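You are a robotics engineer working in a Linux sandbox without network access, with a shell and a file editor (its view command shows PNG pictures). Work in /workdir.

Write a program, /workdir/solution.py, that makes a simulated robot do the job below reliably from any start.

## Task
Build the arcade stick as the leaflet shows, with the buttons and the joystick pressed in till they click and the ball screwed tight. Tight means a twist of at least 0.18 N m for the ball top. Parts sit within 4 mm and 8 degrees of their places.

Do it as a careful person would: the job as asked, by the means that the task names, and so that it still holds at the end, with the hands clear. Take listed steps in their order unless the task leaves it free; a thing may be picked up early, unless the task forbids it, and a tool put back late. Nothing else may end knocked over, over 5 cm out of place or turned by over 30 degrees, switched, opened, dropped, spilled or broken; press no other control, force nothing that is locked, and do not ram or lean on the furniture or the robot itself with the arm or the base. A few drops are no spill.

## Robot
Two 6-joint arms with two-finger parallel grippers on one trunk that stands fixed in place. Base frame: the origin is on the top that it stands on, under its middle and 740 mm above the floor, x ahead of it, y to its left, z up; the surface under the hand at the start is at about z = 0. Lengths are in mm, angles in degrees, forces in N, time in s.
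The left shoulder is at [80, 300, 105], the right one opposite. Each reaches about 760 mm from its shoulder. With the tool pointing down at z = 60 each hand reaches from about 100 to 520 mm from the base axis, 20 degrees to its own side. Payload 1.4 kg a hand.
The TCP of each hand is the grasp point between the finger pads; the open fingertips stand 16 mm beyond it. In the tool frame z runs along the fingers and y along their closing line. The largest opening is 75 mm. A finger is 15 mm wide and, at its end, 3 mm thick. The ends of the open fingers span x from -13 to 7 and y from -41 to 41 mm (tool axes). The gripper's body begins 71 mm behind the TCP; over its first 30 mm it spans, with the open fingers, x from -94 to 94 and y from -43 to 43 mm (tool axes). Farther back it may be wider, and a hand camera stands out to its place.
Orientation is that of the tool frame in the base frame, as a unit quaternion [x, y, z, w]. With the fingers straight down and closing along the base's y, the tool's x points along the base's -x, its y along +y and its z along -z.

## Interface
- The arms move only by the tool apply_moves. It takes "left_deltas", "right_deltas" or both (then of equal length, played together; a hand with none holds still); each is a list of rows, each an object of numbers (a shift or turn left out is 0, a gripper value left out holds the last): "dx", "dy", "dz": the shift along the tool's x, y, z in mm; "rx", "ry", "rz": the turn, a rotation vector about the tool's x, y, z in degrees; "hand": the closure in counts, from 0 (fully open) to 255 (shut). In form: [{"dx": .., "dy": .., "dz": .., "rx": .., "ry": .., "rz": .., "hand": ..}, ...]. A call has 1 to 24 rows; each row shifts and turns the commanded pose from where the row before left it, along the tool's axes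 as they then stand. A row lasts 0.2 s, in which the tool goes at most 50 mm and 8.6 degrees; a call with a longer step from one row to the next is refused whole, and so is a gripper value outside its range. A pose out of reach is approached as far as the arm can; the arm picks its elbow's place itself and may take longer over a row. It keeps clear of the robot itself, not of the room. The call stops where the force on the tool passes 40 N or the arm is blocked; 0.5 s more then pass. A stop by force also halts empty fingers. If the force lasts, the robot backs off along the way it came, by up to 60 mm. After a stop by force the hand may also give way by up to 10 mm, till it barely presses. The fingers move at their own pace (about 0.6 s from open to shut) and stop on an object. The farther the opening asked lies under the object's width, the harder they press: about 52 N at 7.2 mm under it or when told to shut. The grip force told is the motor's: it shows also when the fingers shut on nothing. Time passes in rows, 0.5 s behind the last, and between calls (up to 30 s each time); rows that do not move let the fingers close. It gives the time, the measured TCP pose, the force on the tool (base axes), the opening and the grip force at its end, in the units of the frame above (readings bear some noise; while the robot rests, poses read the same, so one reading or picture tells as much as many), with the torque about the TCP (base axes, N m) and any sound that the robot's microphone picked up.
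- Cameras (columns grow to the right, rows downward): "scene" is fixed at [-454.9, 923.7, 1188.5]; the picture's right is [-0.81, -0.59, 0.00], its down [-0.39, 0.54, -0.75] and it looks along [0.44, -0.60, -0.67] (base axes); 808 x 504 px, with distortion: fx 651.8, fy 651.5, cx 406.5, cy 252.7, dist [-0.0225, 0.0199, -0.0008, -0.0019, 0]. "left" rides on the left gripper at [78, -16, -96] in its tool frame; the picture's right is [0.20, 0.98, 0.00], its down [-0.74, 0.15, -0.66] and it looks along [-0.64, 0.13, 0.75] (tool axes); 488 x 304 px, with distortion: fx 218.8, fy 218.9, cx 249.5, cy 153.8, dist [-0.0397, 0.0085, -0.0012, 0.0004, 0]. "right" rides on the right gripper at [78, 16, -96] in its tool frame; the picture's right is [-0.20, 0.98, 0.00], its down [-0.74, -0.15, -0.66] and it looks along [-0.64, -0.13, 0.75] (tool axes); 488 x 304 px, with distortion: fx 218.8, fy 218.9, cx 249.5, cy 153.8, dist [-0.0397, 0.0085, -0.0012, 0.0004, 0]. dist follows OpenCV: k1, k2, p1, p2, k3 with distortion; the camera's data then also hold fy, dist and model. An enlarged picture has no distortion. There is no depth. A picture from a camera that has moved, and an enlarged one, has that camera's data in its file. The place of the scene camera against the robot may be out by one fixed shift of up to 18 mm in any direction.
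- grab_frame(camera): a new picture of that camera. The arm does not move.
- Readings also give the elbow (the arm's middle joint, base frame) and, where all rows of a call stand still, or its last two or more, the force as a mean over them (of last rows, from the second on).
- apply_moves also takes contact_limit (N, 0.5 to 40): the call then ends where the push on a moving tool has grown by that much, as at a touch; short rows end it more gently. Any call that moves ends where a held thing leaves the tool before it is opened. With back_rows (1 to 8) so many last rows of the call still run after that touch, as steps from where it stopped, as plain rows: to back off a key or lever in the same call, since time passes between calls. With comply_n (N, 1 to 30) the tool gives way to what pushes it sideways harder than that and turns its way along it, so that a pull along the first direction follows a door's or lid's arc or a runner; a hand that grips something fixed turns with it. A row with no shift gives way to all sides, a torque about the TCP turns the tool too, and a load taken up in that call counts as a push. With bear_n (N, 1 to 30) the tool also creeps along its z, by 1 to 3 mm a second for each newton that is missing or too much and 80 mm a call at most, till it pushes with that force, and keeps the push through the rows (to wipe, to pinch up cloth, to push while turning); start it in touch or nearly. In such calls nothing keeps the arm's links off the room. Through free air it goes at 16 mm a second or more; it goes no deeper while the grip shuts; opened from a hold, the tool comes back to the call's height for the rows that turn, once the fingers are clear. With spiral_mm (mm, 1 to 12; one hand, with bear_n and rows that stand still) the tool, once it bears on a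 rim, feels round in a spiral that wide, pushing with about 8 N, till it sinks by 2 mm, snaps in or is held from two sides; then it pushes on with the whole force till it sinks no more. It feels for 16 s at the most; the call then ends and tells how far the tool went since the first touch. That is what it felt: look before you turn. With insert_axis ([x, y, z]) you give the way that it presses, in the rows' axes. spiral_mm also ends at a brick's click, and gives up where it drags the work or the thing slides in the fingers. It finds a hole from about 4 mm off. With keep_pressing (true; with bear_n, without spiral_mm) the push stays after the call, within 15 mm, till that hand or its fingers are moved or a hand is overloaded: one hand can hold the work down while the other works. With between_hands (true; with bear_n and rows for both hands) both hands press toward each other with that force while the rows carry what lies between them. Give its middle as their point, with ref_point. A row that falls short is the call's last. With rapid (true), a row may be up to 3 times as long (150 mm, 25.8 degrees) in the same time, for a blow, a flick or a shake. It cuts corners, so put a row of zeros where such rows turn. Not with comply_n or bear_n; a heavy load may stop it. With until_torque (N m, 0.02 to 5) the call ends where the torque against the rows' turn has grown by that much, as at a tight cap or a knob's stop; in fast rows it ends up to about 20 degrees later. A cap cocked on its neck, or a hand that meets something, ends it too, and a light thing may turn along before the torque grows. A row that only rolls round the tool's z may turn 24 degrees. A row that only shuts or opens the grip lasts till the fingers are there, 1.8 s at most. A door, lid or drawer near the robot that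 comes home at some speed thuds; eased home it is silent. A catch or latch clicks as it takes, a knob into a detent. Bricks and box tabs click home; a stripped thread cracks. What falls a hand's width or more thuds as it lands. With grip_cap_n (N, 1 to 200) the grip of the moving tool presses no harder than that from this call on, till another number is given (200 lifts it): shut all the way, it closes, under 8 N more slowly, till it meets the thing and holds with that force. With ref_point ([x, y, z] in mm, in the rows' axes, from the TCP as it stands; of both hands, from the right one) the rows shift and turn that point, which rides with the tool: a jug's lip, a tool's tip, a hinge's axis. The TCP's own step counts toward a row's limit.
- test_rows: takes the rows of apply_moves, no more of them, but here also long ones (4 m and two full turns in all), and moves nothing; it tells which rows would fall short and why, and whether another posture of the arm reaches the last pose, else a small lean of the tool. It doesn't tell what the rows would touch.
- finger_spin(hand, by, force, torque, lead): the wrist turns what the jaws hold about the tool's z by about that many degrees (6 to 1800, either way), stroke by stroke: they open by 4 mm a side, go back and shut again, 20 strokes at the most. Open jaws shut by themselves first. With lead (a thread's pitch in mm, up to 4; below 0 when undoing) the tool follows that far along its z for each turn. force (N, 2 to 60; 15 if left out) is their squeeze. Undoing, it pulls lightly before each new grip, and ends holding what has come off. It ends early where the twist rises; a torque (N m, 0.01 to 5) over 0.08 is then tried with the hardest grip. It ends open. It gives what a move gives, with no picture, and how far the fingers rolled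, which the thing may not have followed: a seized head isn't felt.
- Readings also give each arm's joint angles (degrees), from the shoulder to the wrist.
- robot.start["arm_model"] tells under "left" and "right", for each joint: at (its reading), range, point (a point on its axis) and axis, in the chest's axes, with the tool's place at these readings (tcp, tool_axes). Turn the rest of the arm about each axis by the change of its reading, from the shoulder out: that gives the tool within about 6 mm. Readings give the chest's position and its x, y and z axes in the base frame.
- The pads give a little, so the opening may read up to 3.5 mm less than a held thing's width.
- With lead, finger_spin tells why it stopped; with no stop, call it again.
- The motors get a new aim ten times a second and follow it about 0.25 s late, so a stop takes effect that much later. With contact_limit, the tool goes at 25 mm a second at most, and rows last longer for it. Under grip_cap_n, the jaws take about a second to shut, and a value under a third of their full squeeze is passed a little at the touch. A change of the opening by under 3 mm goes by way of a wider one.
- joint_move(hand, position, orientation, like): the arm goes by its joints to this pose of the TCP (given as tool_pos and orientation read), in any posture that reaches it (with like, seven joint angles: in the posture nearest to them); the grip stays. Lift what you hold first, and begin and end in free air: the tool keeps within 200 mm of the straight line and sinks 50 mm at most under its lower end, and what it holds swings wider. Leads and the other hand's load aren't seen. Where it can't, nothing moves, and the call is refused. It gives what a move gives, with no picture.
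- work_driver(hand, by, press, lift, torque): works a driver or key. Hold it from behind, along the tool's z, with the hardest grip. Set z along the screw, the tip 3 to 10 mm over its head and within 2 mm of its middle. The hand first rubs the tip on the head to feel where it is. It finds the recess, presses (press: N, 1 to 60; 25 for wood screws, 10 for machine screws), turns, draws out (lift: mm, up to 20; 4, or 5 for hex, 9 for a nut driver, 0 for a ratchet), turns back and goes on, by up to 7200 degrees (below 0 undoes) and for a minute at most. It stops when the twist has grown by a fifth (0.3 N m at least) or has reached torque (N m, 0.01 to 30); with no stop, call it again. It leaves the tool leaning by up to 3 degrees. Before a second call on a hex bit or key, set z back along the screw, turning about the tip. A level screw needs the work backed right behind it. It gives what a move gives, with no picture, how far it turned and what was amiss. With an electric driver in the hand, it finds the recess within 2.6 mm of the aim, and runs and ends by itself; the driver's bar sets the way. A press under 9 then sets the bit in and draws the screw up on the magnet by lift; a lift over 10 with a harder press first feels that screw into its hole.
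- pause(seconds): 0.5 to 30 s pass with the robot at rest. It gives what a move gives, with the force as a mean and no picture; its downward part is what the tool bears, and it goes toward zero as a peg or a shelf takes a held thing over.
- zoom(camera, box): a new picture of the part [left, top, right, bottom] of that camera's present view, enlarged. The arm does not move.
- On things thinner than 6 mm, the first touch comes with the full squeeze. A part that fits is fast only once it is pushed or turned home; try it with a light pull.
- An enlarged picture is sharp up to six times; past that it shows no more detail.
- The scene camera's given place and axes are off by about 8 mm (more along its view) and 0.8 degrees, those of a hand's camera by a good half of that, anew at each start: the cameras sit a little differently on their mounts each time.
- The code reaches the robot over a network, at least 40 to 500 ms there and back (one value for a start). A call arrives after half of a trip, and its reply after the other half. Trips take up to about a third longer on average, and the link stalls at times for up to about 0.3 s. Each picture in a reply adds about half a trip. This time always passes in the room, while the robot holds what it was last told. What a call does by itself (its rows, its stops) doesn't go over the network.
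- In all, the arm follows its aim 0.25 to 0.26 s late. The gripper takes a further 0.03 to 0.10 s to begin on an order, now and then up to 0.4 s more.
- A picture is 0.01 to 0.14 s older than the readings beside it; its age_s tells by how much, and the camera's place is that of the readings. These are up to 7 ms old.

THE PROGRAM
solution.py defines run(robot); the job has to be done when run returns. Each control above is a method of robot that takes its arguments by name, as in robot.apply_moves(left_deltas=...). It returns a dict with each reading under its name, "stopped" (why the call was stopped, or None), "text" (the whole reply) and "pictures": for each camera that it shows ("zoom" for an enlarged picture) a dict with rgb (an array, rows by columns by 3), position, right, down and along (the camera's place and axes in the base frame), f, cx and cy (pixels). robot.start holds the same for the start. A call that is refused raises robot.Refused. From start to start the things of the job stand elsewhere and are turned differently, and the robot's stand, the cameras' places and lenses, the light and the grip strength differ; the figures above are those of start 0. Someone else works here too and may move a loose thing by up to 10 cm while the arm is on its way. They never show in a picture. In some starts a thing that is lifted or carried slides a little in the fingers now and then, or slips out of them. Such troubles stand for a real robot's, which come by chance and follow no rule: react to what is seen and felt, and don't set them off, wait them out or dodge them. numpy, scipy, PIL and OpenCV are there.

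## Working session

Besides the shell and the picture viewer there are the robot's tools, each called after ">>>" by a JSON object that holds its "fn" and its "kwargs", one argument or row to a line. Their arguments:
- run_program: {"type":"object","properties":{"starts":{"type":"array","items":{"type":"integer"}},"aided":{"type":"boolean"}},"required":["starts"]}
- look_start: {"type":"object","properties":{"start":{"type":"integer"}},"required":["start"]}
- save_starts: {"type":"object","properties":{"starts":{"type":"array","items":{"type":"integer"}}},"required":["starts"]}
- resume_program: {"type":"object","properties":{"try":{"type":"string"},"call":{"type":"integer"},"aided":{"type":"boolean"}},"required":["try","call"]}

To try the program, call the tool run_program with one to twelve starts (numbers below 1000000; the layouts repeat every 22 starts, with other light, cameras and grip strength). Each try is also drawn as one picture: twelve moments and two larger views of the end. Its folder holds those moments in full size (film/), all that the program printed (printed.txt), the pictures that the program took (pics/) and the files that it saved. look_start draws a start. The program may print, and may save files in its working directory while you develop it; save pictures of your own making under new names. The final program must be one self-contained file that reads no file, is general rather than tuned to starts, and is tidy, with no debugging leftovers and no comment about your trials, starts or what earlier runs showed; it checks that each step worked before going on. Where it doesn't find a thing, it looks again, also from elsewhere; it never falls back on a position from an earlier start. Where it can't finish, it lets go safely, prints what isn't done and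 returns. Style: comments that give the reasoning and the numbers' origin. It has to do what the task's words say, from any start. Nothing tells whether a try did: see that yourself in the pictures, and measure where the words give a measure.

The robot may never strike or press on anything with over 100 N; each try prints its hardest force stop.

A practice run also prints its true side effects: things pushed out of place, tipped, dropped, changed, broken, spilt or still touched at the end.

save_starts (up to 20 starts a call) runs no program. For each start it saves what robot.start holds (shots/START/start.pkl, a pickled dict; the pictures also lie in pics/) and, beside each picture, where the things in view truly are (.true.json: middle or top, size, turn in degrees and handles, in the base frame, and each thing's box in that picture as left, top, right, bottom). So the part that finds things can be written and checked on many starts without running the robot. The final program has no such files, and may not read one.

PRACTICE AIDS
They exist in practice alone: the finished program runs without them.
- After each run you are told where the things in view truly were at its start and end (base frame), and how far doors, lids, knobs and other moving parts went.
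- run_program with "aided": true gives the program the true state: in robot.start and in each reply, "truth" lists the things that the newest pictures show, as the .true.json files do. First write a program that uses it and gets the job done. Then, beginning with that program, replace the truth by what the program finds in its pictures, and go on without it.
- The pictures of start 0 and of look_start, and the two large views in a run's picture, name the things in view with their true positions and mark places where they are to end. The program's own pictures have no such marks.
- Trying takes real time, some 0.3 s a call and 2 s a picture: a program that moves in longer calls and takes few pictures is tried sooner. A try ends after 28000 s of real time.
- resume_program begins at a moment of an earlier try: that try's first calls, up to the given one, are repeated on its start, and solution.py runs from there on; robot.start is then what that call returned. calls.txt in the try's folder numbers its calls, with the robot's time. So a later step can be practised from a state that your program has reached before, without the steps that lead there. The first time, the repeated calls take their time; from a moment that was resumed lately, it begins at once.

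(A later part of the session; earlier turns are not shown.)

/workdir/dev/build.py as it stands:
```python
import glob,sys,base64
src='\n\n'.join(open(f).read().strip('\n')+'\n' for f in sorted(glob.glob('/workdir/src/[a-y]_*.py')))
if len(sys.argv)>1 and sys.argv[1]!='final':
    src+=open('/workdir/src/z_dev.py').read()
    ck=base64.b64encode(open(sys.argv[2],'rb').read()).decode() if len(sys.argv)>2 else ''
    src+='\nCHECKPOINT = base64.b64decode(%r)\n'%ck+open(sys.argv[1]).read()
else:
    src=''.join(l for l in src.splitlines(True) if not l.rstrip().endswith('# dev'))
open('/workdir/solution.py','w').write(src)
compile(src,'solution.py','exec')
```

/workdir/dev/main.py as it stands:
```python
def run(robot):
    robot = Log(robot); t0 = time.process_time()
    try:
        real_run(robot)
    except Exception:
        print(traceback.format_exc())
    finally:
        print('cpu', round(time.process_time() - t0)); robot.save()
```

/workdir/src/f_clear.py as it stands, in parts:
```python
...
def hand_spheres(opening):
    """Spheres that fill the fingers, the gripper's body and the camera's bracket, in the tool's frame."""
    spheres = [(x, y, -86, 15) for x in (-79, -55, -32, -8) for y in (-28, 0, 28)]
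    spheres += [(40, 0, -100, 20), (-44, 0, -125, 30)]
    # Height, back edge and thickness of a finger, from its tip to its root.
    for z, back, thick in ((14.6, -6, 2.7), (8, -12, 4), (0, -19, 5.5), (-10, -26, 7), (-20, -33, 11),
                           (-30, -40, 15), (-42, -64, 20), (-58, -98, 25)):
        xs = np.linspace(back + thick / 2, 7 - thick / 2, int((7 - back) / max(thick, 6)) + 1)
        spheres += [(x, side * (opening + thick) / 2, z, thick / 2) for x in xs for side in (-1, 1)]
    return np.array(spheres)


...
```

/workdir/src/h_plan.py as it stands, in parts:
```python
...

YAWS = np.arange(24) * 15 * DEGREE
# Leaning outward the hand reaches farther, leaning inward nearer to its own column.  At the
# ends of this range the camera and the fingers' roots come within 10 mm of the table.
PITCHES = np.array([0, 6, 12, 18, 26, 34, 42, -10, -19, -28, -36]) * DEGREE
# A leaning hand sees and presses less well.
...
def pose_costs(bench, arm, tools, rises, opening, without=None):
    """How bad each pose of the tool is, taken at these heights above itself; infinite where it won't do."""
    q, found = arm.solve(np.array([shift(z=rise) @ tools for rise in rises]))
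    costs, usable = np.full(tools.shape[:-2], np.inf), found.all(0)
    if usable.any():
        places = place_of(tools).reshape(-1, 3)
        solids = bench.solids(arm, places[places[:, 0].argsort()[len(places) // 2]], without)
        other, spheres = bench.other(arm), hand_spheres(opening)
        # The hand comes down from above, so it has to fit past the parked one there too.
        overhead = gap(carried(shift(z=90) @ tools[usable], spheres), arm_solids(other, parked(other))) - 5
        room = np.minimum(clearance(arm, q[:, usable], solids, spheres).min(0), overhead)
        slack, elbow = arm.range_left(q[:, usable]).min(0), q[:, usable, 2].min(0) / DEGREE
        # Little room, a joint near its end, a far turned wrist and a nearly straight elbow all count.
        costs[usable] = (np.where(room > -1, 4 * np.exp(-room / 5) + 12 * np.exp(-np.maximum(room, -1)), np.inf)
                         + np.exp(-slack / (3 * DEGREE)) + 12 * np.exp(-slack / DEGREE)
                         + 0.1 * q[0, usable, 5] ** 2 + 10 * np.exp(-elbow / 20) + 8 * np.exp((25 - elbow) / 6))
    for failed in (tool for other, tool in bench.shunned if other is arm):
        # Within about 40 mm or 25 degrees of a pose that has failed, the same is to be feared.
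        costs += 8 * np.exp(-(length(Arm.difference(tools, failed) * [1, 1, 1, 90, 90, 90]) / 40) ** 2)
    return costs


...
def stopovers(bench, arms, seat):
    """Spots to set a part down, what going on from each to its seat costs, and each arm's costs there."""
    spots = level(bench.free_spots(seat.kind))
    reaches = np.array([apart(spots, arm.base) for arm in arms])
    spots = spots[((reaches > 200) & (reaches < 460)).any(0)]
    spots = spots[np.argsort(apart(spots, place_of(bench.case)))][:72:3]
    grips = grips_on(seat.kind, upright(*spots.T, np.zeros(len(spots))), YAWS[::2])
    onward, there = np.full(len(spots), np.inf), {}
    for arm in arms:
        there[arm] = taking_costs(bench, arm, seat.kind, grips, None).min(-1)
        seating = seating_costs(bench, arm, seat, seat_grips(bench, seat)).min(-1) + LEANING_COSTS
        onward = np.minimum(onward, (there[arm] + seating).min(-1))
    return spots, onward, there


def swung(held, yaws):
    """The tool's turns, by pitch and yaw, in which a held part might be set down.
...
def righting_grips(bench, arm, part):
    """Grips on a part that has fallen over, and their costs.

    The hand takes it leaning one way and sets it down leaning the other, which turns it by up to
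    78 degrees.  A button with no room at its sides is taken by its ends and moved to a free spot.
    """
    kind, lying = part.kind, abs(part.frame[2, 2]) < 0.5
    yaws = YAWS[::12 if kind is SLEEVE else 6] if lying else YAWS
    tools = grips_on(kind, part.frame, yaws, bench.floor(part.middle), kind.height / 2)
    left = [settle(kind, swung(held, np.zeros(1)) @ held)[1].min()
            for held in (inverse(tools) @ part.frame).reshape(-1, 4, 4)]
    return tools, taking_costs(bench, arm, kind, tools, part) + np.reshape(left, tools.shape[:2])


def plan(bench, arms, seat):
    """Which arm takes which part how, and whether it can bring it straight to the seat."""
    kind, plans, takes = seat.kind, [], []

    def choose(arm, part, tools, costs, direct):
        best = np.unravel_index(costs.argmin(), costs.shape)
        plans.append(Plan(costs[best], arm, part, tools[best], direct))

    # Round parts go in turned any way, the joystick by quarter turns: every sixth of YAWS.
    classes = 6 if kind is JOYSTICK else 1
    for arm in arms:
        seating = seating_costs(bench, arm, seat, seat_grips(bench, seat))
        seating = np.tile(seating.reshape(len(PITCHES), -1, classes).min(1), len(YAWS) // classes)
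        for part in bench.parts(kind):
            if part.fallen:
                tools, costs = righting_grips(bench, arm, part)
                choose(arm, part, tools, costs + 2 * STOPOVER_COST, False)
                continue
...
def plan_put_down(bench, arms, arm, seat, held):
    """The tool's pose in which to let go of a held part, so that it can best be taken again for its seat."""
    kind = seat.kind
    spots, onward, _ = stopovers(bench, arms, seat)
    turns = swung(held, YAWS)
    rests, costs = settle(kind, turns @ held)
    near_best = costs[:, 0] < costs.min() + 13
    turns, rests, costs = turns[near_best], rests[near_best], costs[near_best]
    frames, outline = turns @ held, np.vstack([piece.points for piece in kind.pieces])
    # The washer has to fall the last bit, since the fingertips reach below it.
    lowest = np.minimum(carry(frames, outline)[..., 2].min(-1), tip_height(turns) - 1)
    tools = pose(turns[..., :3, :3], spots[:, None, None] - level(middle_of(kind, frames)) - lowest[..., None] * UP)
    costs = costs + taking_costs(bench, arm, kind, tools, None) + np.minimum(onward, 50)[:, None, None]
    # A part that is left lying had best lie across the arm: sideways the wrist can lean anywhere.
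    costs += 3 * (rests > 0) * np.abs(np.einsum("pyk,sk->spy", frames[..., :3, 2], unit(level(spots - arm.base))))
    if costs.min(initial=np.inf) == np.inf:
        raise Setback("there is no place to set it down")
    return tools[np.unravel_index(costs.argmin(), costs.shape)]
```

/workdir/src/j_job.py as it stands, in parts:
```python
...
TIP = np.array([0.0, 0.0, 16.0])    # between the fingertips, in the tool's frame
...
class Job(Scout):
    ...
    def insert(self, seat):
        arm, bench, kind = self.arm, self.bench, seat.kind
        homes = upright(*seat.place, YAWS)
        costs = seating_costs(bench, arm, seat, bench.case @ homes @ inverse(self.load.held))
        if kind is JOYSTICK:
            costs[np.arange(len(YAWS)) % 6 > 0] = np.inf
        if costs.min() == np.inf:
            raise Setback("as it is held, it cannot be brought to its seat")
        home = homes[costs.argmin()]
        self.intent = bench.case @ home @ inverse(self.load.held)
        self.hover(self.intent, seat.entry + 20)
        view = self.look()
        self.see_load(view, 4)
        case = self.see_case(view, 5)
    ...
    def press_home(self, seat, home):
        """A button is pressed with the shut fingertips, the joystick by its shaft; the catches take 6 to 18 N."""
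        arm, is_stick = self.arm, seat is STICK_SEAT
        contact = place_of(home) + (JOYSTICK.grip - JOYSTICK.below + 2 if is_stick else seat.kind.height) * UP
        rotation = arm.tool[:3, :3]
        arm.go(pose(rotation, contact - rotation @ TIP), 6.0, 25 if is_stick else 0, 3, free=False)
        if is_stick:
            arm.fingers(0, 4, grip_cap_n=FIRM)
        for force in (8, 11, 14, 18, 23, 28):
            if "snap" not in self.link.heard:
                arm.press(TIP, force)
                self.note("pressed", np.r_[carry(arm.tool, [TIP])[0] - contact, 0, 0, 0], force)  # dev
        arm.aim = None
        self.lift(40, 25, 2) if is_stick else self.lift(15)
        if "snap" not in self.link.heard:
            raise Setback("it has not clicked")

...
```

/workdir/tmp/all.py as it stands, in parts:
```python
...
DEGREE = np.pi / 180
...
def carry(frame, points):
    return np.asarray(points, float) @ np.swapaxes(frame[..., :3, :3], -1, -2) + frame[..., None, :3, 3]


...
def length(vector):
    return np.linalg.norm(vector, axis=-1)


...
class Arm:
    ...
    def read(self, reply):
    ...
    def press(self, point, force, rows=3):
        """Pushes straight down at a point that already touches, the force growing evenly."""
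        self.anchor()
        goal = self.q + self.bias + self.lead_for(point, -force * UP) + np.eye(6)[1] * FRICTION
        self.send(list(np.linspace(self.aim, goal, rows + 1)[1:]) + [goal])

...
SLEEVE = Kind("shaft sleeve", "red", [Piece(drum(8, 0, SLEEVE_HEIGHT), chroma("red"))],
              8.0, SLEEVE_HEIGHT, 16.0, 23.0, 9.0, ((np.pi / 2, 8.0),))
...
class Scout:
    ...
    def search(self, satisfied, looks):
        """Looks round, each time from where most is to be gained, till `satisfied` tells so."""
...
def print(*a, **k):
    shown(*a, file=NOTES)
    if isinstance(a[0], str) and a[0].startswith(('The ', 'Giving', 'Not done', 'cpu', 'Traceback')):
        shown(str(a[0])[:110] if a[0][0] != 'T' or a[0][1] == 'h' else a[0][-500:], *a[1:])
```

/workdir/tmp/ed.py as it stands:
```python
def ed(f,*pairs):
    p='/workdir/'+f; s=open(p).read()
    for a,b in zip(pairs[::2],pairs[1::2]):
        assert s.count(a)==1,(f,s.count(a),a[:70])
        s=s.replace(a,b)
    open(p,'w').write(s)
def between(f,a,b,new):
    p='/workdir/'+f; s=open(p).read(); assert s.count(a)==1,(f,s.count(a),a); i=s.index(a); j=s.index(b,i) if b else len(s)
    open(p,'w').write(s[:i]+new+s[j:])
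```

```bash
cd /workdir; grep -n "YAWS" src/*.py | grep -v STAND_YAWS; python3 tmp/plans.py 6 3 8 2>&1 | tail -3; cat > tmp/e.py <<'EOF'
exec(open('/workdir/tmp/ed.py').read())
ed('src/f_clear.py','(-10, -26, 7), (-20, -33, 11),\n                           (-30, -40, 15), (-42, -64, 20)','(-10, -28, 7), (-20, -37, 11),\n                           (-30, -46, 15), (-42, -66, 20)')
ed('src/h_plan.py','YAWS = np.arange(24) * 15 * DEGREE','QUARTER = 12   # so many of the yaws that are tried make a quarter turn\nYAWS = np.arange(4 * QUARTER) * 90 * DEGREE / QUARTER',
 '42, -10, -19','42, -5, -11, -19',
 'np.where(room > -1, 4 * np.exp(-room / 5) + 12 * np.exp(-np.maximum(room, -1)), np.inf)','np.where(room > -3, 4 * np.exp(-room / 5) + 24 / (1 + np.exp(room)), np.inf)',
 'np.zeros(len(spots))), YAWS[::2])','np.zeros(len(spots))), YAWS[::4])',
 'YAWS[::12 if kind is SLEEVE else 6] if lying else YAWS','YAWS[::2 * QUARTER if kind is SLEEVE else QUARTER] if lying else YAWS[::2]',
 'by quarter turns: every sixth of YAWS.','by quarter turns.',
 'classes = 6 if','classes = QUARTER if',
 'turns = swung(held, YAWS)','turns = swung(held, YAWS[::2])')
ed('src/j_job.py','np.arange(len(YAWS)) % 6 > 0','np.arange(len(YAWS)) % QUARTER > 0')
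EOF
python3 tmp/e.py; python3 tmp/plans.py 2>&1 | tail -24
```

```text
src/h_plan.py:3:YAWS = np.arange(24) * 15 * DEGREE
src/h_plan.py:18:def grips_on(kind, frame, yaws=YAWS, floor=0.0, grip=None):
src/h_plan.py:67:    grips = grips_on(seat.kind, upright(*spots.T, np.zeros(len(spots))), YAWS[::2])
src/h_plan.py:106:    yaws = YAWS[::12 if kind is SLEEVE else 6] if lying else YAWS
src/h_plan.py:121:    # Round parts go in turned any way, the joystick by quarter turns: every sixth of YAWS.
src/h_plan.py:125:        seating = np.tile(seating.reshape(len(PITCHES), -1, classes).min(1), len(YAWS) // classes)
src/h_plan.py:131:            tools = grips_on(kind, part.frame, YAWS, bench.floor(part.middle))
src/h_plan.py:154:    turns = swung(held, YAWS)
src/j_job.py:202:        homes = upright(*seat.place, YAWS)
src/j_job.py:205:            costs[np.arange(len(YAWS)) % 6 > 0] = np.inf
6 r3/0 r4/0 r3/0 r3/0 r3/0 r3/0 r5/10 r25/10 r3/0 r3/0 r0/0 r3/0 l*18/42 r7/34 6s
3 l8/19 l6/10 r3/0 r3/0 r3/0 r3/0 r7/0 r3/0 r5/10 l3/0 r5/26 r6/12 r5/26 r4/26 4s
8 r5/0 r4/0 r3/0 r3/0 r5/10 r3/0 r*10/34 r3/0 r6/10 r3/0 r1/0 r3/0 r1/6 r1/6 4s
0 - r4/0 r4/0 r4/0 r4/0 r3/0 r4/0 r3/0 r4/0 r4/0 l1/0 l5/0 l1/6 l1/6 8s
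1 r4/0 l*10/18 r4/0 r4/0 r4/0 r4/0 r4/0 r4/0 r7/11 r4/0 l1/6 l4/0 l2/6 l1/0 9s
2 l5/0 r5/0 r4/0 r4/0 r4/0 r4/0 r4/0 l9/5 r4/0 r3/0 l2/5 l4/0 l1/6 l1/6 10s
3 l*9/6 l7/11 r4/0 r4/0 r3/0 r3/0 r8/5 r4/0 r5/5 l4/0 r5/26 r6/12 r5/26 r4/26 9s
4 l7/11 l4/0 r3/0 r3/0 r3/0 r3/0 r4/0 r6/5 r4/0 r*10/26 l1/0 l4/0 r3/5 - 9s
5 l7/5 l*9/12 r4/0 r4/0 r3/0 r3/0 r4/0 r4/0 r3/0 r4/0 l1/0 l4/0 r3/12 l1/6 8s
6 r4/0 r4/0 r4/0 r3/0 r4/0 r4/0 r5/5 r27/0 r4/0 r4/0 r0/0 r4/0 r6/11 r7/34 8s
7 l6/5 - r4/0 r4/0 r4/0 r3/0 r5/0 r4/0 r4/0 l7/11 l1/0 l4/0 l3/12 l1/6 8s
8 r5/0 r4/0 r3/0 r4/0 r5/5 r3/0 r*10/34 r4/0 r5/5 r4/0 r1/0 r4/0 r1/6 r1/6 8s
9 r4/0 r4/0 r3/0 r3/0 r4/0 r3/0 r*17/28 r4/0 r4/0 r4/0 r1/0 r4/0 r1/6 r0/0 8s
10 r4/0 r6/5 r4/0 r4/0 r4/0 r3/0 r4/0 r4/0 r3/0 r5/0 l1/6 l4/0 r3/12 l1/6 8s
11 r9/11 r4/0 r4/0 r3/0 r4/0 r3/0 r5/5 r3/0 r5/0 r4/0 r1/6 r5/6 r5/26 l7/34 8s
12 l5/0 l4/0 r3/0 r4/0 r4/0 r3/0 - r4/0 l6/5 - l1/5 l4/0 l2/12 l2/5 7s
13 r5/0 r6/5 r4/0 r3/0 r3/0 r3/0 r4/0 r4/0 r4/0 r3/0 r1/0 r5/6 r2/6 r1/6 8s
14 l9/18 r4/0 r4/0 r4/0 r3/0 r3/0 r4/0 r4/0 r4/0 r3/0 l1/0 - l1/0 l0/0 8s
15 l7/11 r5/0 r4/0 r4/0 r4/0 r4/0 r4/0 r4/0 r4/0 r4/0 l1/0 l5/5 l2/6 l1/6 8s
16 - l*10/5 r5/0 r4/0 r3/0 r4/0 r4/0 r4/0 r7/5 r3/0 l1/6 l4/0 l2/12 l1/6 8s
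17 r4/0 r3/0 r4/0 r3/0 r3/0 r3/0 r4/0 r3/0 r5/5 r3/0 r1/0 r4/0 r2/6 r1/6 7s
18 r4/0 r5/0 r3/0 r4/0 r8/11 r4/0 r8/11 r*12/42 r4/0 r4/0 r0/0 r4/0 r2/0 r1/0 7s
19 r4/0 l*11/26 r4/0 r4/0 r3/0 r4/0 r4/0 r5/0 r4/0 r3/0 l1/0 - l2/6 l1/6 8s
20 r4/0 r4/0 r4/0 r3/0 r3/0 r4/0 r4/0 r*12/42 r6/0 r4/5 r1/0 r5/6 r2/5 l2/11 8s
21 l4/0 l4/0 r4/0 r4/0 r4/0 r5/5 r4/0 r4/0 r4/0 r8/5 l1/0 l4/0 l2/6 l1/0 8s
```

```bash
cd /workdir; python3 dev/build.py dev/main.py; cat dev/fk.sh; dev/fk.sh "6 1" "11 2" 2>&1 | tail -20
```

```text
#!/bin/bash
# usage: fk.sh "layout seed opts" ...
cd /workdir; i=0
printf '%s\n' "$@" | OMP_NUM_THREADS=1 OPENBLAS_NUM_THREADS=1 xargs -P2 -I{} sh -c 'python3 dev/fake.py {} > "tmp/fake/$(echo {} | tr " " _).txt" 2>&1'
for a in "$@"; do grep -E -- "${PAT:-^The|Giving|Error|File|RESULT|put down|dev:|WORLD}" "tmp/fake/$(echo $a | tr ' ' _).txt" | cut -c1-170; done
dev: leaflet [ 528.5 -225.3    0.8] 0.38
The green button: it has not clicked.
The blue button: it has not clicked.
The yellow button: it has not clicked.
 539.8 [316] put down [199.1 -40.1   0.2] 1
WORLD: rests shaft sleeve [199.8 -42.7  15.5] 0 128
The arcade stick is built.
RESULT ['6', '1'] t 819 []
dev: leaflet [ 525.5 -142.6    0. ] 0.37
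 119.6 [63] put down [321.4  -0.2   1.2] 1
WORLD: rests orange button [321.3  -1.1  15. ] 0 -56
The purple button: it has not clicked.
The arcade stick is built.
RESULT ['11', '2'] t 821 []
```

```bash
cd /workdir; grep -B14 -A10 -m1 "has not clicked" tmp/fake/6_1.txt | cut -c1-170; grep -n "snap" -B12 -A6 dev/fake.py | sed -n 1,70p
```

```text
 278.9 [157] case [-0.  -0.2 -0.4 -0.1 -0.   0. ] F [0. 0. 0.]
 281.1 [159] held 1.00 n 62 [ 0.3  0.  -0.3  0.1 -0.6  0. ]
 281.1 [159] case [-0.8 -0.1 -0.1 -0.1 -0.   0. ] F [0. 0. 0.]
 281.1 [159] seen [ 1.2 -0.4 26.5  0.1 -0.6  0. ] F [0. 0. 0.]
 283.4 [161] trimmed [ 1.   0.  26.5  0.3 -0.5  0. ] F [0. 0. 0.]
 285.7 [163] sunk [-2.6 -2.1 10.4 -2.1  3.4  0. ] F [0. 0. 0.]
 288.5 [165] case [-0.8 -0.2 -0.2 -0.1  0.1  0. ] F [0. 0. 0.]
 288.5 [165] seated 1.00 n 79 [-0.3  0.   2.7  0.1 -0.1  0.1] [0.99, 0.92, 0.79] 0.26
 292.7 [167] pressed [11.8  3.5 -7.   0.   0.   0. ] 8 F [0. 0. 0.]
 294.3 [168] pressed [ 24.4   7.7 -20.2   0.    0.    0. ] 11 F [0. 0. 0.]
 295.9 [169] pressed [ 36.3  11.6 -37.7   0.    0.    0. ] 14 F [0. 0. 0.]
 297.5 [170] pressed [ 46.7  15.1 -59.8   0.    0.    0. ] 18 F [0. 0. 0.]
 299.1 [171] pressed [ 65.8  21.4 -60.9   0.    0.    0. ] 23 F [0. 0. 0.]
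 300.7 [172] pressed [ 64.5  21.  -61.3   0.    0.    0. ] 28 F [0. 0. 0.]
The green button: it has not clicked.
 303.8 [174] SETBACK
 308.8 [177] case [-1.2 -0.4 -0.8 -0.1  0.2 -0. ] F [0. 0. 0.]
 309.2 [178] case [-1.3 -0.5 -0.8 -0.1  0.1  0. ] F [0. 0. 0.]
 309.2 [178] seated 1.00 n 81 [-0.3  0.   2.8  0.1 -0.2 -0. ] [0.99, 0.91, 0.78] 0.21
 314.0 [180] pressed [4.7 1.1 2.2 0.  0.  0. ] 8 F [0. 0. 0.]
   [181] apply_moves: heard: snap
 315.6 [181] pressed [7.6 2.1 0.2 0.  0.  0. ] 11 F [0. 0. 0.]
 318.7 [183] --- blue button right 27.6 True [ 165.9 -300.2   15. ] pitch 5 tilt 0
 323.5 [187] seen [0.1 1.9 0.2] [-0.1  0.1  0.2] 2.4 1.0
 327.9 [189] gripped [-0.2 -0.2  0.1 -0.   0.  -0. ] 32.0 F [0. 0. 0.]
56-        return (6-th.turned/(2*np.pi) if th.kind is BALL else 0 if th.fast else 2)-up
57-    def step(s,a):
58-        q=np.clip(a.q,a.aim-FRICTION*.95,a.aim+FRICTION*.95); th=a.thing; stop=None
59-        if th and th.kind is BALL and th.seat:
60-            if abs(q-a.q)[[0,1,2,3,5]].max()<.3*DEGREE: q[4]=a.q[4]+.2*(q[4]-a.q[4])
61-            d=-yaw_of(s.tool(a,q)@inverse(s.tool(a)))
62-            if th.turned+d>12*np.pi: th.fast=True; th.turned=12*np.pi; return 'torque' if d>2*DEGREE and a.cap<100 else None
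63-            th.turned+=d
64-        lever=a.levers(TIP)[1][1,2]; pen=s.depth(a,q)
65-        if pen>0 or (th and th.kind is BALL and th.seat and th.turned>.5): q[1]+=pen/lever
66-        if pen>7:
67-            for o in s.things:
68:                if o.seat in SNAP_SEATS and not o.fast and apart(carry(s.tool(a),[TIP])[0],place_of(o.frame))<10: o.fast=True; s.heard+='snap'; o.frame=shift(z=-2)@o.frame
69-        a.way=np.clip(a.way+(q-a.q)/(0.2*DEGREE),-1,1); moved=length(place_of(s.tool(a,q))-place_of(s.tool(a))); a.q=q
70-        if th:
71-            if not th.seat and moved>15:
72-                if s.rng.random()<s.p.get('slide',0)/15:
73-                    P=shift(*carry(a.held,[th.kind.grip*UP])[0]); a.held=P@twist(np.array([s.rng.normal()*1.5,0,s.rng.uniform(0,4),0,s.rng.normal()*.1,0]))@inverse(P)@a.held; print('WORLD: slide')
74-                if s.rng.random()<s.p.get('drop',0)/15:
```

```bash
cd /workdir; grep -h pressed runs/026*/notes.txt runs/025*/notes.txt | awk '{ $1=""; $2=""; print }' | sed -n 1,400p | python3 -c "
import sys,re,numpy as np
R=[]
for l in sys.stdin:
    m=re.search(r'\[(.*?)\] (\d+)',l); v=list(map(float,m.group(1).split()))[:3]; R.append(v+[int(m.group(2))])
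R=np.array(R)
for f in sorted(set(R[:,3])):
    r=R[R[:,3]==f]; print(f,len(r),np.hypot(r[:,0],r[:,1]).max().round(1),r[:,2].min(),r[:,2].max())
"
```

```text
8.0 55 3.1 -0.8 2.3
11.0 6 2.3 -1.5 1.8
14.0 2 2.6 1.2 1.5
18.0 2 2.2 0.1 1.0
```

```bash
cd /workdir; cat > tmp/e.py <<'EOF'
exec(open('/workdir/tmp/ed.py').read())
ed('src/j_job.py','''            if "snap" not in self.link.heard:
                arm.press(TIP, force)
''','''            # Fingertips that have strayed by more than a cap's radius press on nothing.
            if "snap" not in self.link.heard and length(carry(arm.tool, [TIP])[0] - contact) < 10:
                arm.press(TIP, force)
''')
EOF
python3 tmp/e.py; python3 dev/build.py dev/main.py
```

```text
(no output)
```

>>> {"fn": "run_program", "kwargs": {
  "starts": [116,100,121],
  "aided": true
}}

```text
start 116: the program ran to its end; ended at 945 s after 558 calls; force stops 0; side effects: none; picture: runs/029_start116/film.png
truly, at the start (base frame, mm): arcade stick case middle [311.0, -255.0, 26.0], turned -96.0 degrees; dust washer middle [275.0, -17.0, 15.0], turned -96.0 degrees; shaft sleeve middle [121.0, -227.0, 16.0], turned 91.0 degrees; joystick unit middle [137.0, -86.0, 37.0], turned 2.0 degrees; ball top middle [501.0, 61.0, 16.0], turned -107.0 degrees; red arcade button middle [481.0, -287.0, 15.0], turned -45.0 degrees; yellow arcade button middle [171.0, -440.0, 15.0], turned 53.0 degrees; green arcade button middle [356.0, -532.0, 15.0], turned -110.0 degrees; blue arcade button middle [162.0, -300.0, 15.0], turned 89.0 degrees; green arcade button middle [316.0, -601.0, 15.0], turned 111.0 degrees; blue arcade button middle [456.0, -467.0, 15.0], turned -136.0 degrees; red arcade button middle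 [456.0, -395.0, 15.0], turned -112.0 degrees; yellow arcade button middle [151.0, -570.0, 15.0], turned 162.0 degrees; small orange button middle [455.0, -175.0, 15.0], turned -58.0 degrees; small purple button middle [360.0, 56.0, 15.0], turned -61.0 degrees; memory module middle [367.0, 195.0, 28.0], turned -90.0 degrees
truly, at the end (base frame, mm): arcade stick case middle [311.0, -255.0, 26.0], turned -96.0 degrees; dust washer middle [310.0, -167.0, 55.0], turned -168.0 degrees; shaft sleeve middle [310.0, -167.0, 72.0], turned 1.0 degrees; joystick unit middle [310.0, -166.0, 61.0], turned -6.0 degrees; ball top middle [310.0, -166.0, 103.0], turned -178.0 degrees; red arcade button middle [268.0, -320.0, 45.0], turned 71.0 degrees; yellow arcade button middle [317.0, -283.0, 45.0], turned 130.0 degrees; green arcade button middle [312.0, -324.0, 45.0], turned -130.0 degrees; blue arcade button middle [273.0, -278.0, 45.0], turned 128.0 degrees; green arcade button middle [265.0, -235.0, 45.0], turned 91.0 degrees; blue arcade button middle [296.0, -365.0, 45.0], turned -37.0 degrees; red arcade button middle [309.0, -240.0, 45.0], turned -13.0 degrees; yellow arcade button middle [252.0, -360.0, 45.0], turned 104.0 degrees; small orange button middle [368.0, -288.0, 45.0], turned -2.0 degrees; small purple button middle [364.0, -330.0, 45.0], turned -14.0 degrees; mainboard test rig middle [330.0, 370.0, 26.0], turned -90.0 degrees
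The shaft sleeve: the left arm has fallen short.
The shaft sleeve: the left arm has fallen short.
The shaft sleeve: the left arm has fallen short.
The shaft sleeve: the left arm has fallen short.
The shaft sleeve: the left arm has fallen short.
The arcade stick is built.
cpu 48

start 100: the program ran to its end; ended at 1141 s after 578 calls; force stops 2, the hardest at 40 N; side effects: none; picture: runs/029_start100/film.png
truly, at the start (base frame, mm): arcade stick case middle [225.0, -13.0, 26.0], turned 165.0 degrees; dust washer middle [282.0, 146.0, 15.0], turned -95.0 degrees; joystick unit middle [317.0, 280.0, 37.0], turned -122.0 degrees; ball top middle [497.0, 310.0, 16.0], turned -61.0 degrees; red arcade button middle [255.0, -208.0, 15.0], turned -100.0 degrees; yellow arcade button middle [439.0, -314.0, 15.0], turned -138.0 degrees; green arcade button middle [162.0, -171.0, 15.0], turned -164.0 degrees; blue arcade button middle [370.0, -274.0, 15.0], turned -67.0 degrees; green arcade button middle [453.0, -70.0, 15.0], turned -46.0 degrees; blue arcade button middle [392.0, -200.0, 15.0], turned 150.0 degrees; red arcade button middle [469.0, 14.0, 15.0], turned -140.0 degrees; yellow arcade button middle [246.0, -278.0, 15.0], turned 73.0 degrees; small orange button middle [490.0, 153.0, 15.0], turned -62.0 degrees; small purple button middle [411.0, 142.0, 15.0], turned 173.0 degrees; boot stick middle [367.0, 369.0, 29.0], turned -90.0 degrees; memory module middle [367.0, 405.0, 28.0], turned -90.0 degrees
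truly, at the end (base frame, mm): arcade stick case middle [225.0, -13.0, 26.0], turned 165.0 degrees; dust washer middle [312.0, -27.0, 55.0], turned -163.0 degrees; shaft sleeve middle [313.0, -27.0, 72.0], turned -124.0 degrees; joystick unit middle [313.0, -27.0, 61.0], turned 74.0 degrees; ball top middle [313.0, -27.0, 103.0], turned -127.0 degrees; red arcade button middle [241.0, -13.0, 45.0], turned -49.0 degrees; yellow arcade button middle [131.0, 63.0, 45.0], turned -35.0 degrees; green arcade button middle [253.0, 29.0, 45.0], turned -40.0 degrees; blue arcade button middle [119.0, 20.0, 45.0], turned -45.0 degrees; green arcade button middle [157.0, -3.0, 45.0], turned 73.0 degrees; blue arcade button middle [209.0, 29.0, 45.0], turned -115.0 degrees; red arcade button middle [168.0, 40.0, 45.0], turned -5.0 degrees; yellow arcade button middle [197.0, -14.0, 45.0], turned 147.0 degrees; small orange button middle [183.0, -64.0, 45.0], turned -107.0 degrees; small purple button middle [143.0, -53.0, 45.0], turned -121.0 degrees; sound card middle [237.0, 416.0, 38.0], turned -90.0 degrees
The purple button: the left arm was stopped: stopped (left hand): the force on the tool passed its limit at 40
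The blue button: the right arm was stopped: stopped (right hand): the force on the tool passed its limit at 40
The ball top: the left arm was stopped: stopped in row 10 (left hand): the held thing left the tool; the comma
The arcade stick is built.
cpu 57

start 121: the program ran to its end; ended at 6623 s after 5852 calls; force stops 0; side effects: none; picture: runs/029_start121/film.png
truly, at the start (base frame, mm): arcade stick case middle [298.0, -147.0, 26.0], turned -178.0 degrees; dust washer middle [388.0, 10.0, 15.0], turned -104.0 degrees; shaft sleeve middle [467.0, 54.0, 16.0], turned -127.0 degrees; joystick unit middle [136.0, 47.0, 37.0], turned 176.0 degrees; ball top middle [510.0, 102.0, 16.0], turned 85.0 degrees; red arcade button middle [482.0, -76.0, 15.0], turned 51.0 degrees; yellow arcade button middle [475.0, -376.0, 15.0], turned -86.0 degrees; green arcade button middle [141.0, -387.0, 15.0], turned -127.0 degrees; blue arcade button middle [251.0, -330.0, 15.0], turned -175.0 degrees; green arcade button middle [443.0, -519.0, 15.0], turned -114.0 degrees; blue arcade button middle [363.0, -288.0, 15.0], turned 107.0 degrees; red arcade button middle [359.0, -516.0, 15.0], turned -158.0 degrees; yellow arcade button middle [216.0, -402.0, 15.0], turned 0.0 degrees; small orange button middle [347.0, 145.0, 15.0], turned -78.0 degrees; small purple button middle [259.0, 25.0, 15.0], turned -37.0 degrees; memory module middle [367.0, 295.0, 28.0], turned -90.0 degrees
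truly, at the end (base frame, mm): arcade stick case middle [298.0, -147.0, 26.0], turned -178.0 degrees; dust washer middle [385.0, -134.0, 55.0], turned -162.0 degrees; shaft sleeve middle [385.0, -133.0, 72.0], turned -134.0 degrees; joystick unit middle [385.0, -134.0, 61.0], turned 92.0 degrees; ball top middle [308.0, -323.0, 16.0], turned 126.0 degrees; red arcade button middle [227.0, -114.0, 45.0], turned -180.0 degrees; yellow arcade button middle [271.0, -156.0, 45.0], turned -144.0 degrees; green arcade button middle [311.0, -99.0, 45.0], turned -6.0 degrees; blue arcade button middle [187.0, -148.0, 45.0], turned -105.0 degrees; green arcade button middle [229.0, -158.0, 45.0], turned -149.0 degrees; blue arcade button middle [269.0, -112.0, 45.0], turned -168.0 degrees; red arcade button middle [313.0, -143.0, 45.0], turned -124.0 degrees; yellow arcade button middle [185.0, -104.0, 45.0], turned 106.0 degrees; small orange button middle [273.0, -208.0, 45.0], turned -32.0 degrees; small purple button middle [231.0, -210.0, 45.0], turned -119.0 degrees; sound card middle [237.0, 266.0, 38.0], turned -90.0 degrees
The ball top: it is not in its seat.
The ball top: it does not go in.
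The ball top: it does not go in.
The ball top: it does not go in.
The ball top: it does not go in.
The ball top: it does not go in.
The ball top: it does not go in.
The ball top: it does not go in.
Giving up: the ball top could not be fitted.
Not done: ball top
cpu 92
```

```bash
cd /workdir; grep -n -A75 -m1 -- "--- ball top" runs/029_start121/notes.txt | cut -c1-180
```

```text
226: 832.0 [567] --- ball top left 7.3 True [519.9 102.1  16. ] pitch 34 tilt 0
227- 840.6 [571] seen [ 0.8  1.5 -2.9] [ 3.2  0.3 -2.9] 2.3 0.94
228- 852.6 [579] gripped [ 4.6  0.2  0.3  0.9 -1.   0.4] 32.6 F [-2.   0.7  1.8]
229- 856.4 [581] held 0.89 n 33 [ 0.4 -0.7  1.8 -0.   0.  -0. ]
230- 856.4 [581] case [ 0.6  0.2 -1.5  0.2 -0.2 -0. ] F [-1.5  3.1 -1.5]
231- 858.7 [583] held 0.88 n 45 [-1.   1.2  0.3 -0.  -0.  -0. ]
232- 858.7 [583] case [ 0.3  0.  -0.7  0.1 -0.1  0. ] F [ 3.3 -3.8  2.2]
233- 858.7 [583] seen [ 2.2  5.9 10.6  1.2 -0.   0.7] F [ 3.3 -3.8  2.2]
234- 869.9 [593] trimmed [-1.2 -0.6 14.8  1.6 -0.5  1.1] F [0.3 0.1 0.1]
235- 878.4 [601] tap [ 2.8  0.6 -1.1  0.   0.   0. ] [3.5 0. ] F [-0.1 -0.   4.7]
236- 887.0 [609] tap [-0.3  0.5 -1.6  0.   0.   0. ] [0. 0.] F [ 0.1 -0.1  2.3]
237- 895.6 [617] tap [-1.5  2.2 -1.7  0.   0.   0. ] [1.2 0. ] F [0.2 0.1 2.3]
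238- 899.9 [621] tap [ 0.4  1.3 -1.2  0.   0.   0. ] [0.6 1. ] F [-0.   0.   1.5]
239- 906.4 [627] tap [-0.8  1.5  0.   0.   0.   0. ] [-0.6  1. ] F [-0.   0.1  1.2]
240- 915.0 [635] tap [-3.   1.1 -1.8  0.   0.   0. ] [-1.2  0. ] F [-1.2  1.7  1.9]
241- 923.5 [643] tap [-1.9  0.5 -1.6  0.   0.   0. ] [-0.6 -1. ] F [-0.4  0.9  1.8]
242- 932.1 [651] tap [ 0.1 -0.6 -1.4  0.   0.   0. ] [ 0.6 -1. ] F [0.4 0.1 0.8]
243- 940.7 [659] tap [ 1.2  0.5 -1.7  0.   0.   0. ] [2.2 0. ] F [ 0.4 -0.5  1.1]
244- 949.2 [667] tap [-0.3  3.3 -1.5  0.   0.   0. ] [1.9 1.1] F [-1.7  1.8  1.7]
245- 957.8 [675] tap [1.4 0.1 0.6 0.  0.  0. ] [1.1 1.9] F [ 0.6 -0.6  1.2]
246- 964.3 [681] tap [-0.5  2.7  0.5  0.   0.   0. ] [0.  2.2] F [0.3 0.2 0.8]
247- 972.9 [689] tap [-1.6  2.6 -1.   0.   0.   0. ] [-1.1  1.9] F [ 0.1 -0.   3.5]
248- 981.4 [697] tap [-4.   3.3 -1.9  0.   0.   0. ] [-1.9  1.1] F [-1.1  2.   1.8]
249- 990.0 [705] tap [-2.3 -0.1 -1.9  0.   0.   0. ] [-2.2  0. ] F [-2.8  4.1  0.9]
250- 998.6 [713] tap [-2.1 -0.8 -0.5  0.   0.   0. ] [-1.9 -1.1] F [-0.6  1.3  0.1]
251-1005.1 [719] tap [-1.6 -2.4  2.2  0.   0.   0. ] [-1.1 -1.9] F [-0.9  0.8  0.5]
252-1013.7 [727] tap [ 0.7 -2.9  3.6  0.   0.   0. ] [-0.  -2.2] F [ 0.3 -0.4  1.1]
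253-1022.2 [735] tap [ 1.1 -2.3 -1.4  0.   0.   0. ] [ 1.1 -1.9] F [-1.   1.5  2.9]
254-1022.2 [735] sunk [ 2.5 -0.6  9.6  3.9 -3.   1.8] F [-1.   1.5  2.9]
255-1025.0 [737] case [ 2.   1.2 -1.6  0.1 -0.1 -0.1] F [-2.9  4.8 -1.7]
256-1025.0 [737] seated 0.04 n 4 [ 0.2  0.8  3.1 -0.2  0.  -0. ] [0.11, 0.04, 0.04] 0.06
257-The ball top: it is not in its seat.
258-1025.0 [737] SETBACK
259-1028.5 [738] search left 7.5 0
260-1033.7 [740] search left 5.45 0
261-1038.2 [742] search right 5.03 0
262-1046.1 [745] search right 6.18 0
263-1050.3 [748] --- ball top right 0.9 True [ 401.2 -381.8   16. ] pitch 6 tilt 0
264-1053.7 [751] seen [-0.2 -1.4 -1.5] [ 0.9 -0.5 -1.5] 2.3 1.0
265-1061.3 [755] gripped [ 1.  -0.3 -0.4 -0.   0.3  0.1] 32.6 F [-0.1  0.1  0.7]
266-1064.9 [757] held 0.90 n 26 [ 0.4 -0.1  1.9  0.  -0.   0. ]
267-1064.9 [757] case [-0.2 -0.2 -0.7 -0.1 -0.4  0.1] F [-3.5 -2.6 -2.6]
268-1067.2 [759] held 0.84 n 41 [-1.1 -0.3  1.4 -0.  -0.   0. ]
269-1067.2 [759] case [-0.2 -0.  -0.3 -0.1 -0.3  0.2] F [3.6 2.2 0.5]
270-1067.2 [759] seen [-1.7 -0.6 15.2  0.3  0.5 -0.3] F [3.6 2.2 0.5]
271-1074.0 [765] trimmed [ 0.2 -0.7 14.7  0.5  0.1 -0.4] F [-0.1  0.2 -0.1]
272-1080.5 [771] tap [ 3.1  0.3 -0.3  0.   0.   0. ] [3.5 0. ] F [-1.8 -0.9  5.5]
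273-1089.0 [779] tap [-1.  -1.  -0.5  0.   0.   0. ] [0. 0.] F [-2.5 -0.9  3.8]
274-1097.6 [787] tap [ 1.6  0.1 -0.5  0.   0.   0. ] [1.2 0. ] F [-2.8 -1.1  3.4]
275-1104.1 [793] tap [ 0.8  0.9 -0.6  0.   0.   0. ] [0.6 1. ] F [-1.4 -0.7  5. ]
276-1112.7 [801] tap [-1.5  0.2 -0.4  0.   0.   0. ] [-0.6  1. ] F [-2.1 -0.9  4.1]
277-1119.1 [807] tap [-1.3  0.1 -0.3  0.   0.   0. ] [-1.2  0. ] F [-1.6 -0.5  5. ]
278-1125.6 [813] tap [-0.6 -1.3 -0.5  0.   0.   0. ] [-0.6 -1. ] F [-2.8 -1.3  2.2]
279-1132.0 [819] tap [ 0.3 -1.  -0.3  0.   0.   0. ] [ 0.6 -1. ] F [-1.7 -0.7  3.8]
280-1140.6 [827] tap [ 3.1  0.3 -0.3  0.   0.   0. ] [2.2 0. ] F [-1.8 -0.7  4.1]
281-1145.0 [831] tap [ 1.1  0.5 -0.4  0.   0.   0. ] [1.9 1.1] F [-0.7 -0.1  5.1]
282-1153.6 [839] tap [ 0.6  1.4 -0.5  0.   0.   0. ] [1.1 1.9] F [-2.7 -1.5  4. ]
283-1162.1 [847] tap [ 0.1  1.9 -0.6  0.   0.   0. ] [0.  2.2] F [-2.2 -0.8  3.1]
284-1170.7 [855] tap [-1.2  2.  -0.4  0.   0.   0. ] [-1.1  1.9] F [-2.8 -0.8  3.2]
285-1179.3 [863] tap [-1.3  1.5 -0.5  0.   0.   0. ] [-1.9  1.1] F [-1.6 -0.4  4.5]
286-1187.9 [871] tap [-1.7  0.3 -0.7  0.   0.   0. ] [-2.2  0. ] F [-2.3 -0.8  3.6]
287-1196.5 [879] tap [-0.8 -0.9 -0.5  0.   0.   0. ] [-1.9 -1.1] F [-3.  -1.2  2.5]
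288-1202.9 [885] tap [-0.9 -1.8 -0.4  0.   0.   0. ] [-1.1 -1.9] F [-1.7 -0.4  4.2]
289-1211.5 [893] tap [ 0.2 -2.  -0.6  0.   0.   0. ] [-0.  -2.2] F [-1.7 -0.7  4.5]
290-1220.1 [901] tap [ 1.7 -1.8 -0.6  0.   0.   0. ] [ 1.1 -1.9] F [-1.9 -0.   4. ]
291-1228.7 [909] tap [ 1.9 -1.7 -0.3  0.   0.   0. ] [ 1.9 -1.1] F [-0.5  0.1  5.4]
292-1228.7 [909] sunk [ 0.  -2.5 10.7  1.1  1.3 -0.7] F [-0.5  0.1  5.4]
293-1230.8 [912] held 0.81 n 39 [ 0.2 -0.1  0.2  0.  -0.  -0. ]
294-1230.8 [912] case [-0.3  0.1 -0.3 -0.1 -0.2  0.1] F [ 1.4  0.8 -0.5]
295-1230.8 [912] seen [-0.2 -2.6 16.5  0.8  0.3 -0.6] F [ 1.4  0.8 -0.5]
296-1239.7 [920] trimmed [ 0.5 -0.4 15.7  1.6  0.3 -0.6] F [0.3 0.2 0.4]
297-1246.2 [926] tap [ 3.2 -0.  -0.4  0.   0.   0. ] [3.5 0. ] F [-3.1 -1.2  4. ]
298-1254.8 [934] tap [ 0.7  0.1 -0.4  0.   0.   0. ] [0. 0.] F [-1.7 -0.5  4.2]
299-1263.3 [942] tap [ 0.8 -0.2 -0.4  0.   0.   0. ] [1.2 0. ] F [-2.1 -0.7  3.9]
300-1269.8 [948] tap [ 0.4  0.7 -0.2  0.   0.   0. ] [0.6 1. ] F [-1.8 -0.7  3.6]
301-1278.4 [956] tap [-0.3  1.4 -0.6  0.   0.   0. ] [-0.6  1. ] F [-2.4 -1.1  4.1]
```

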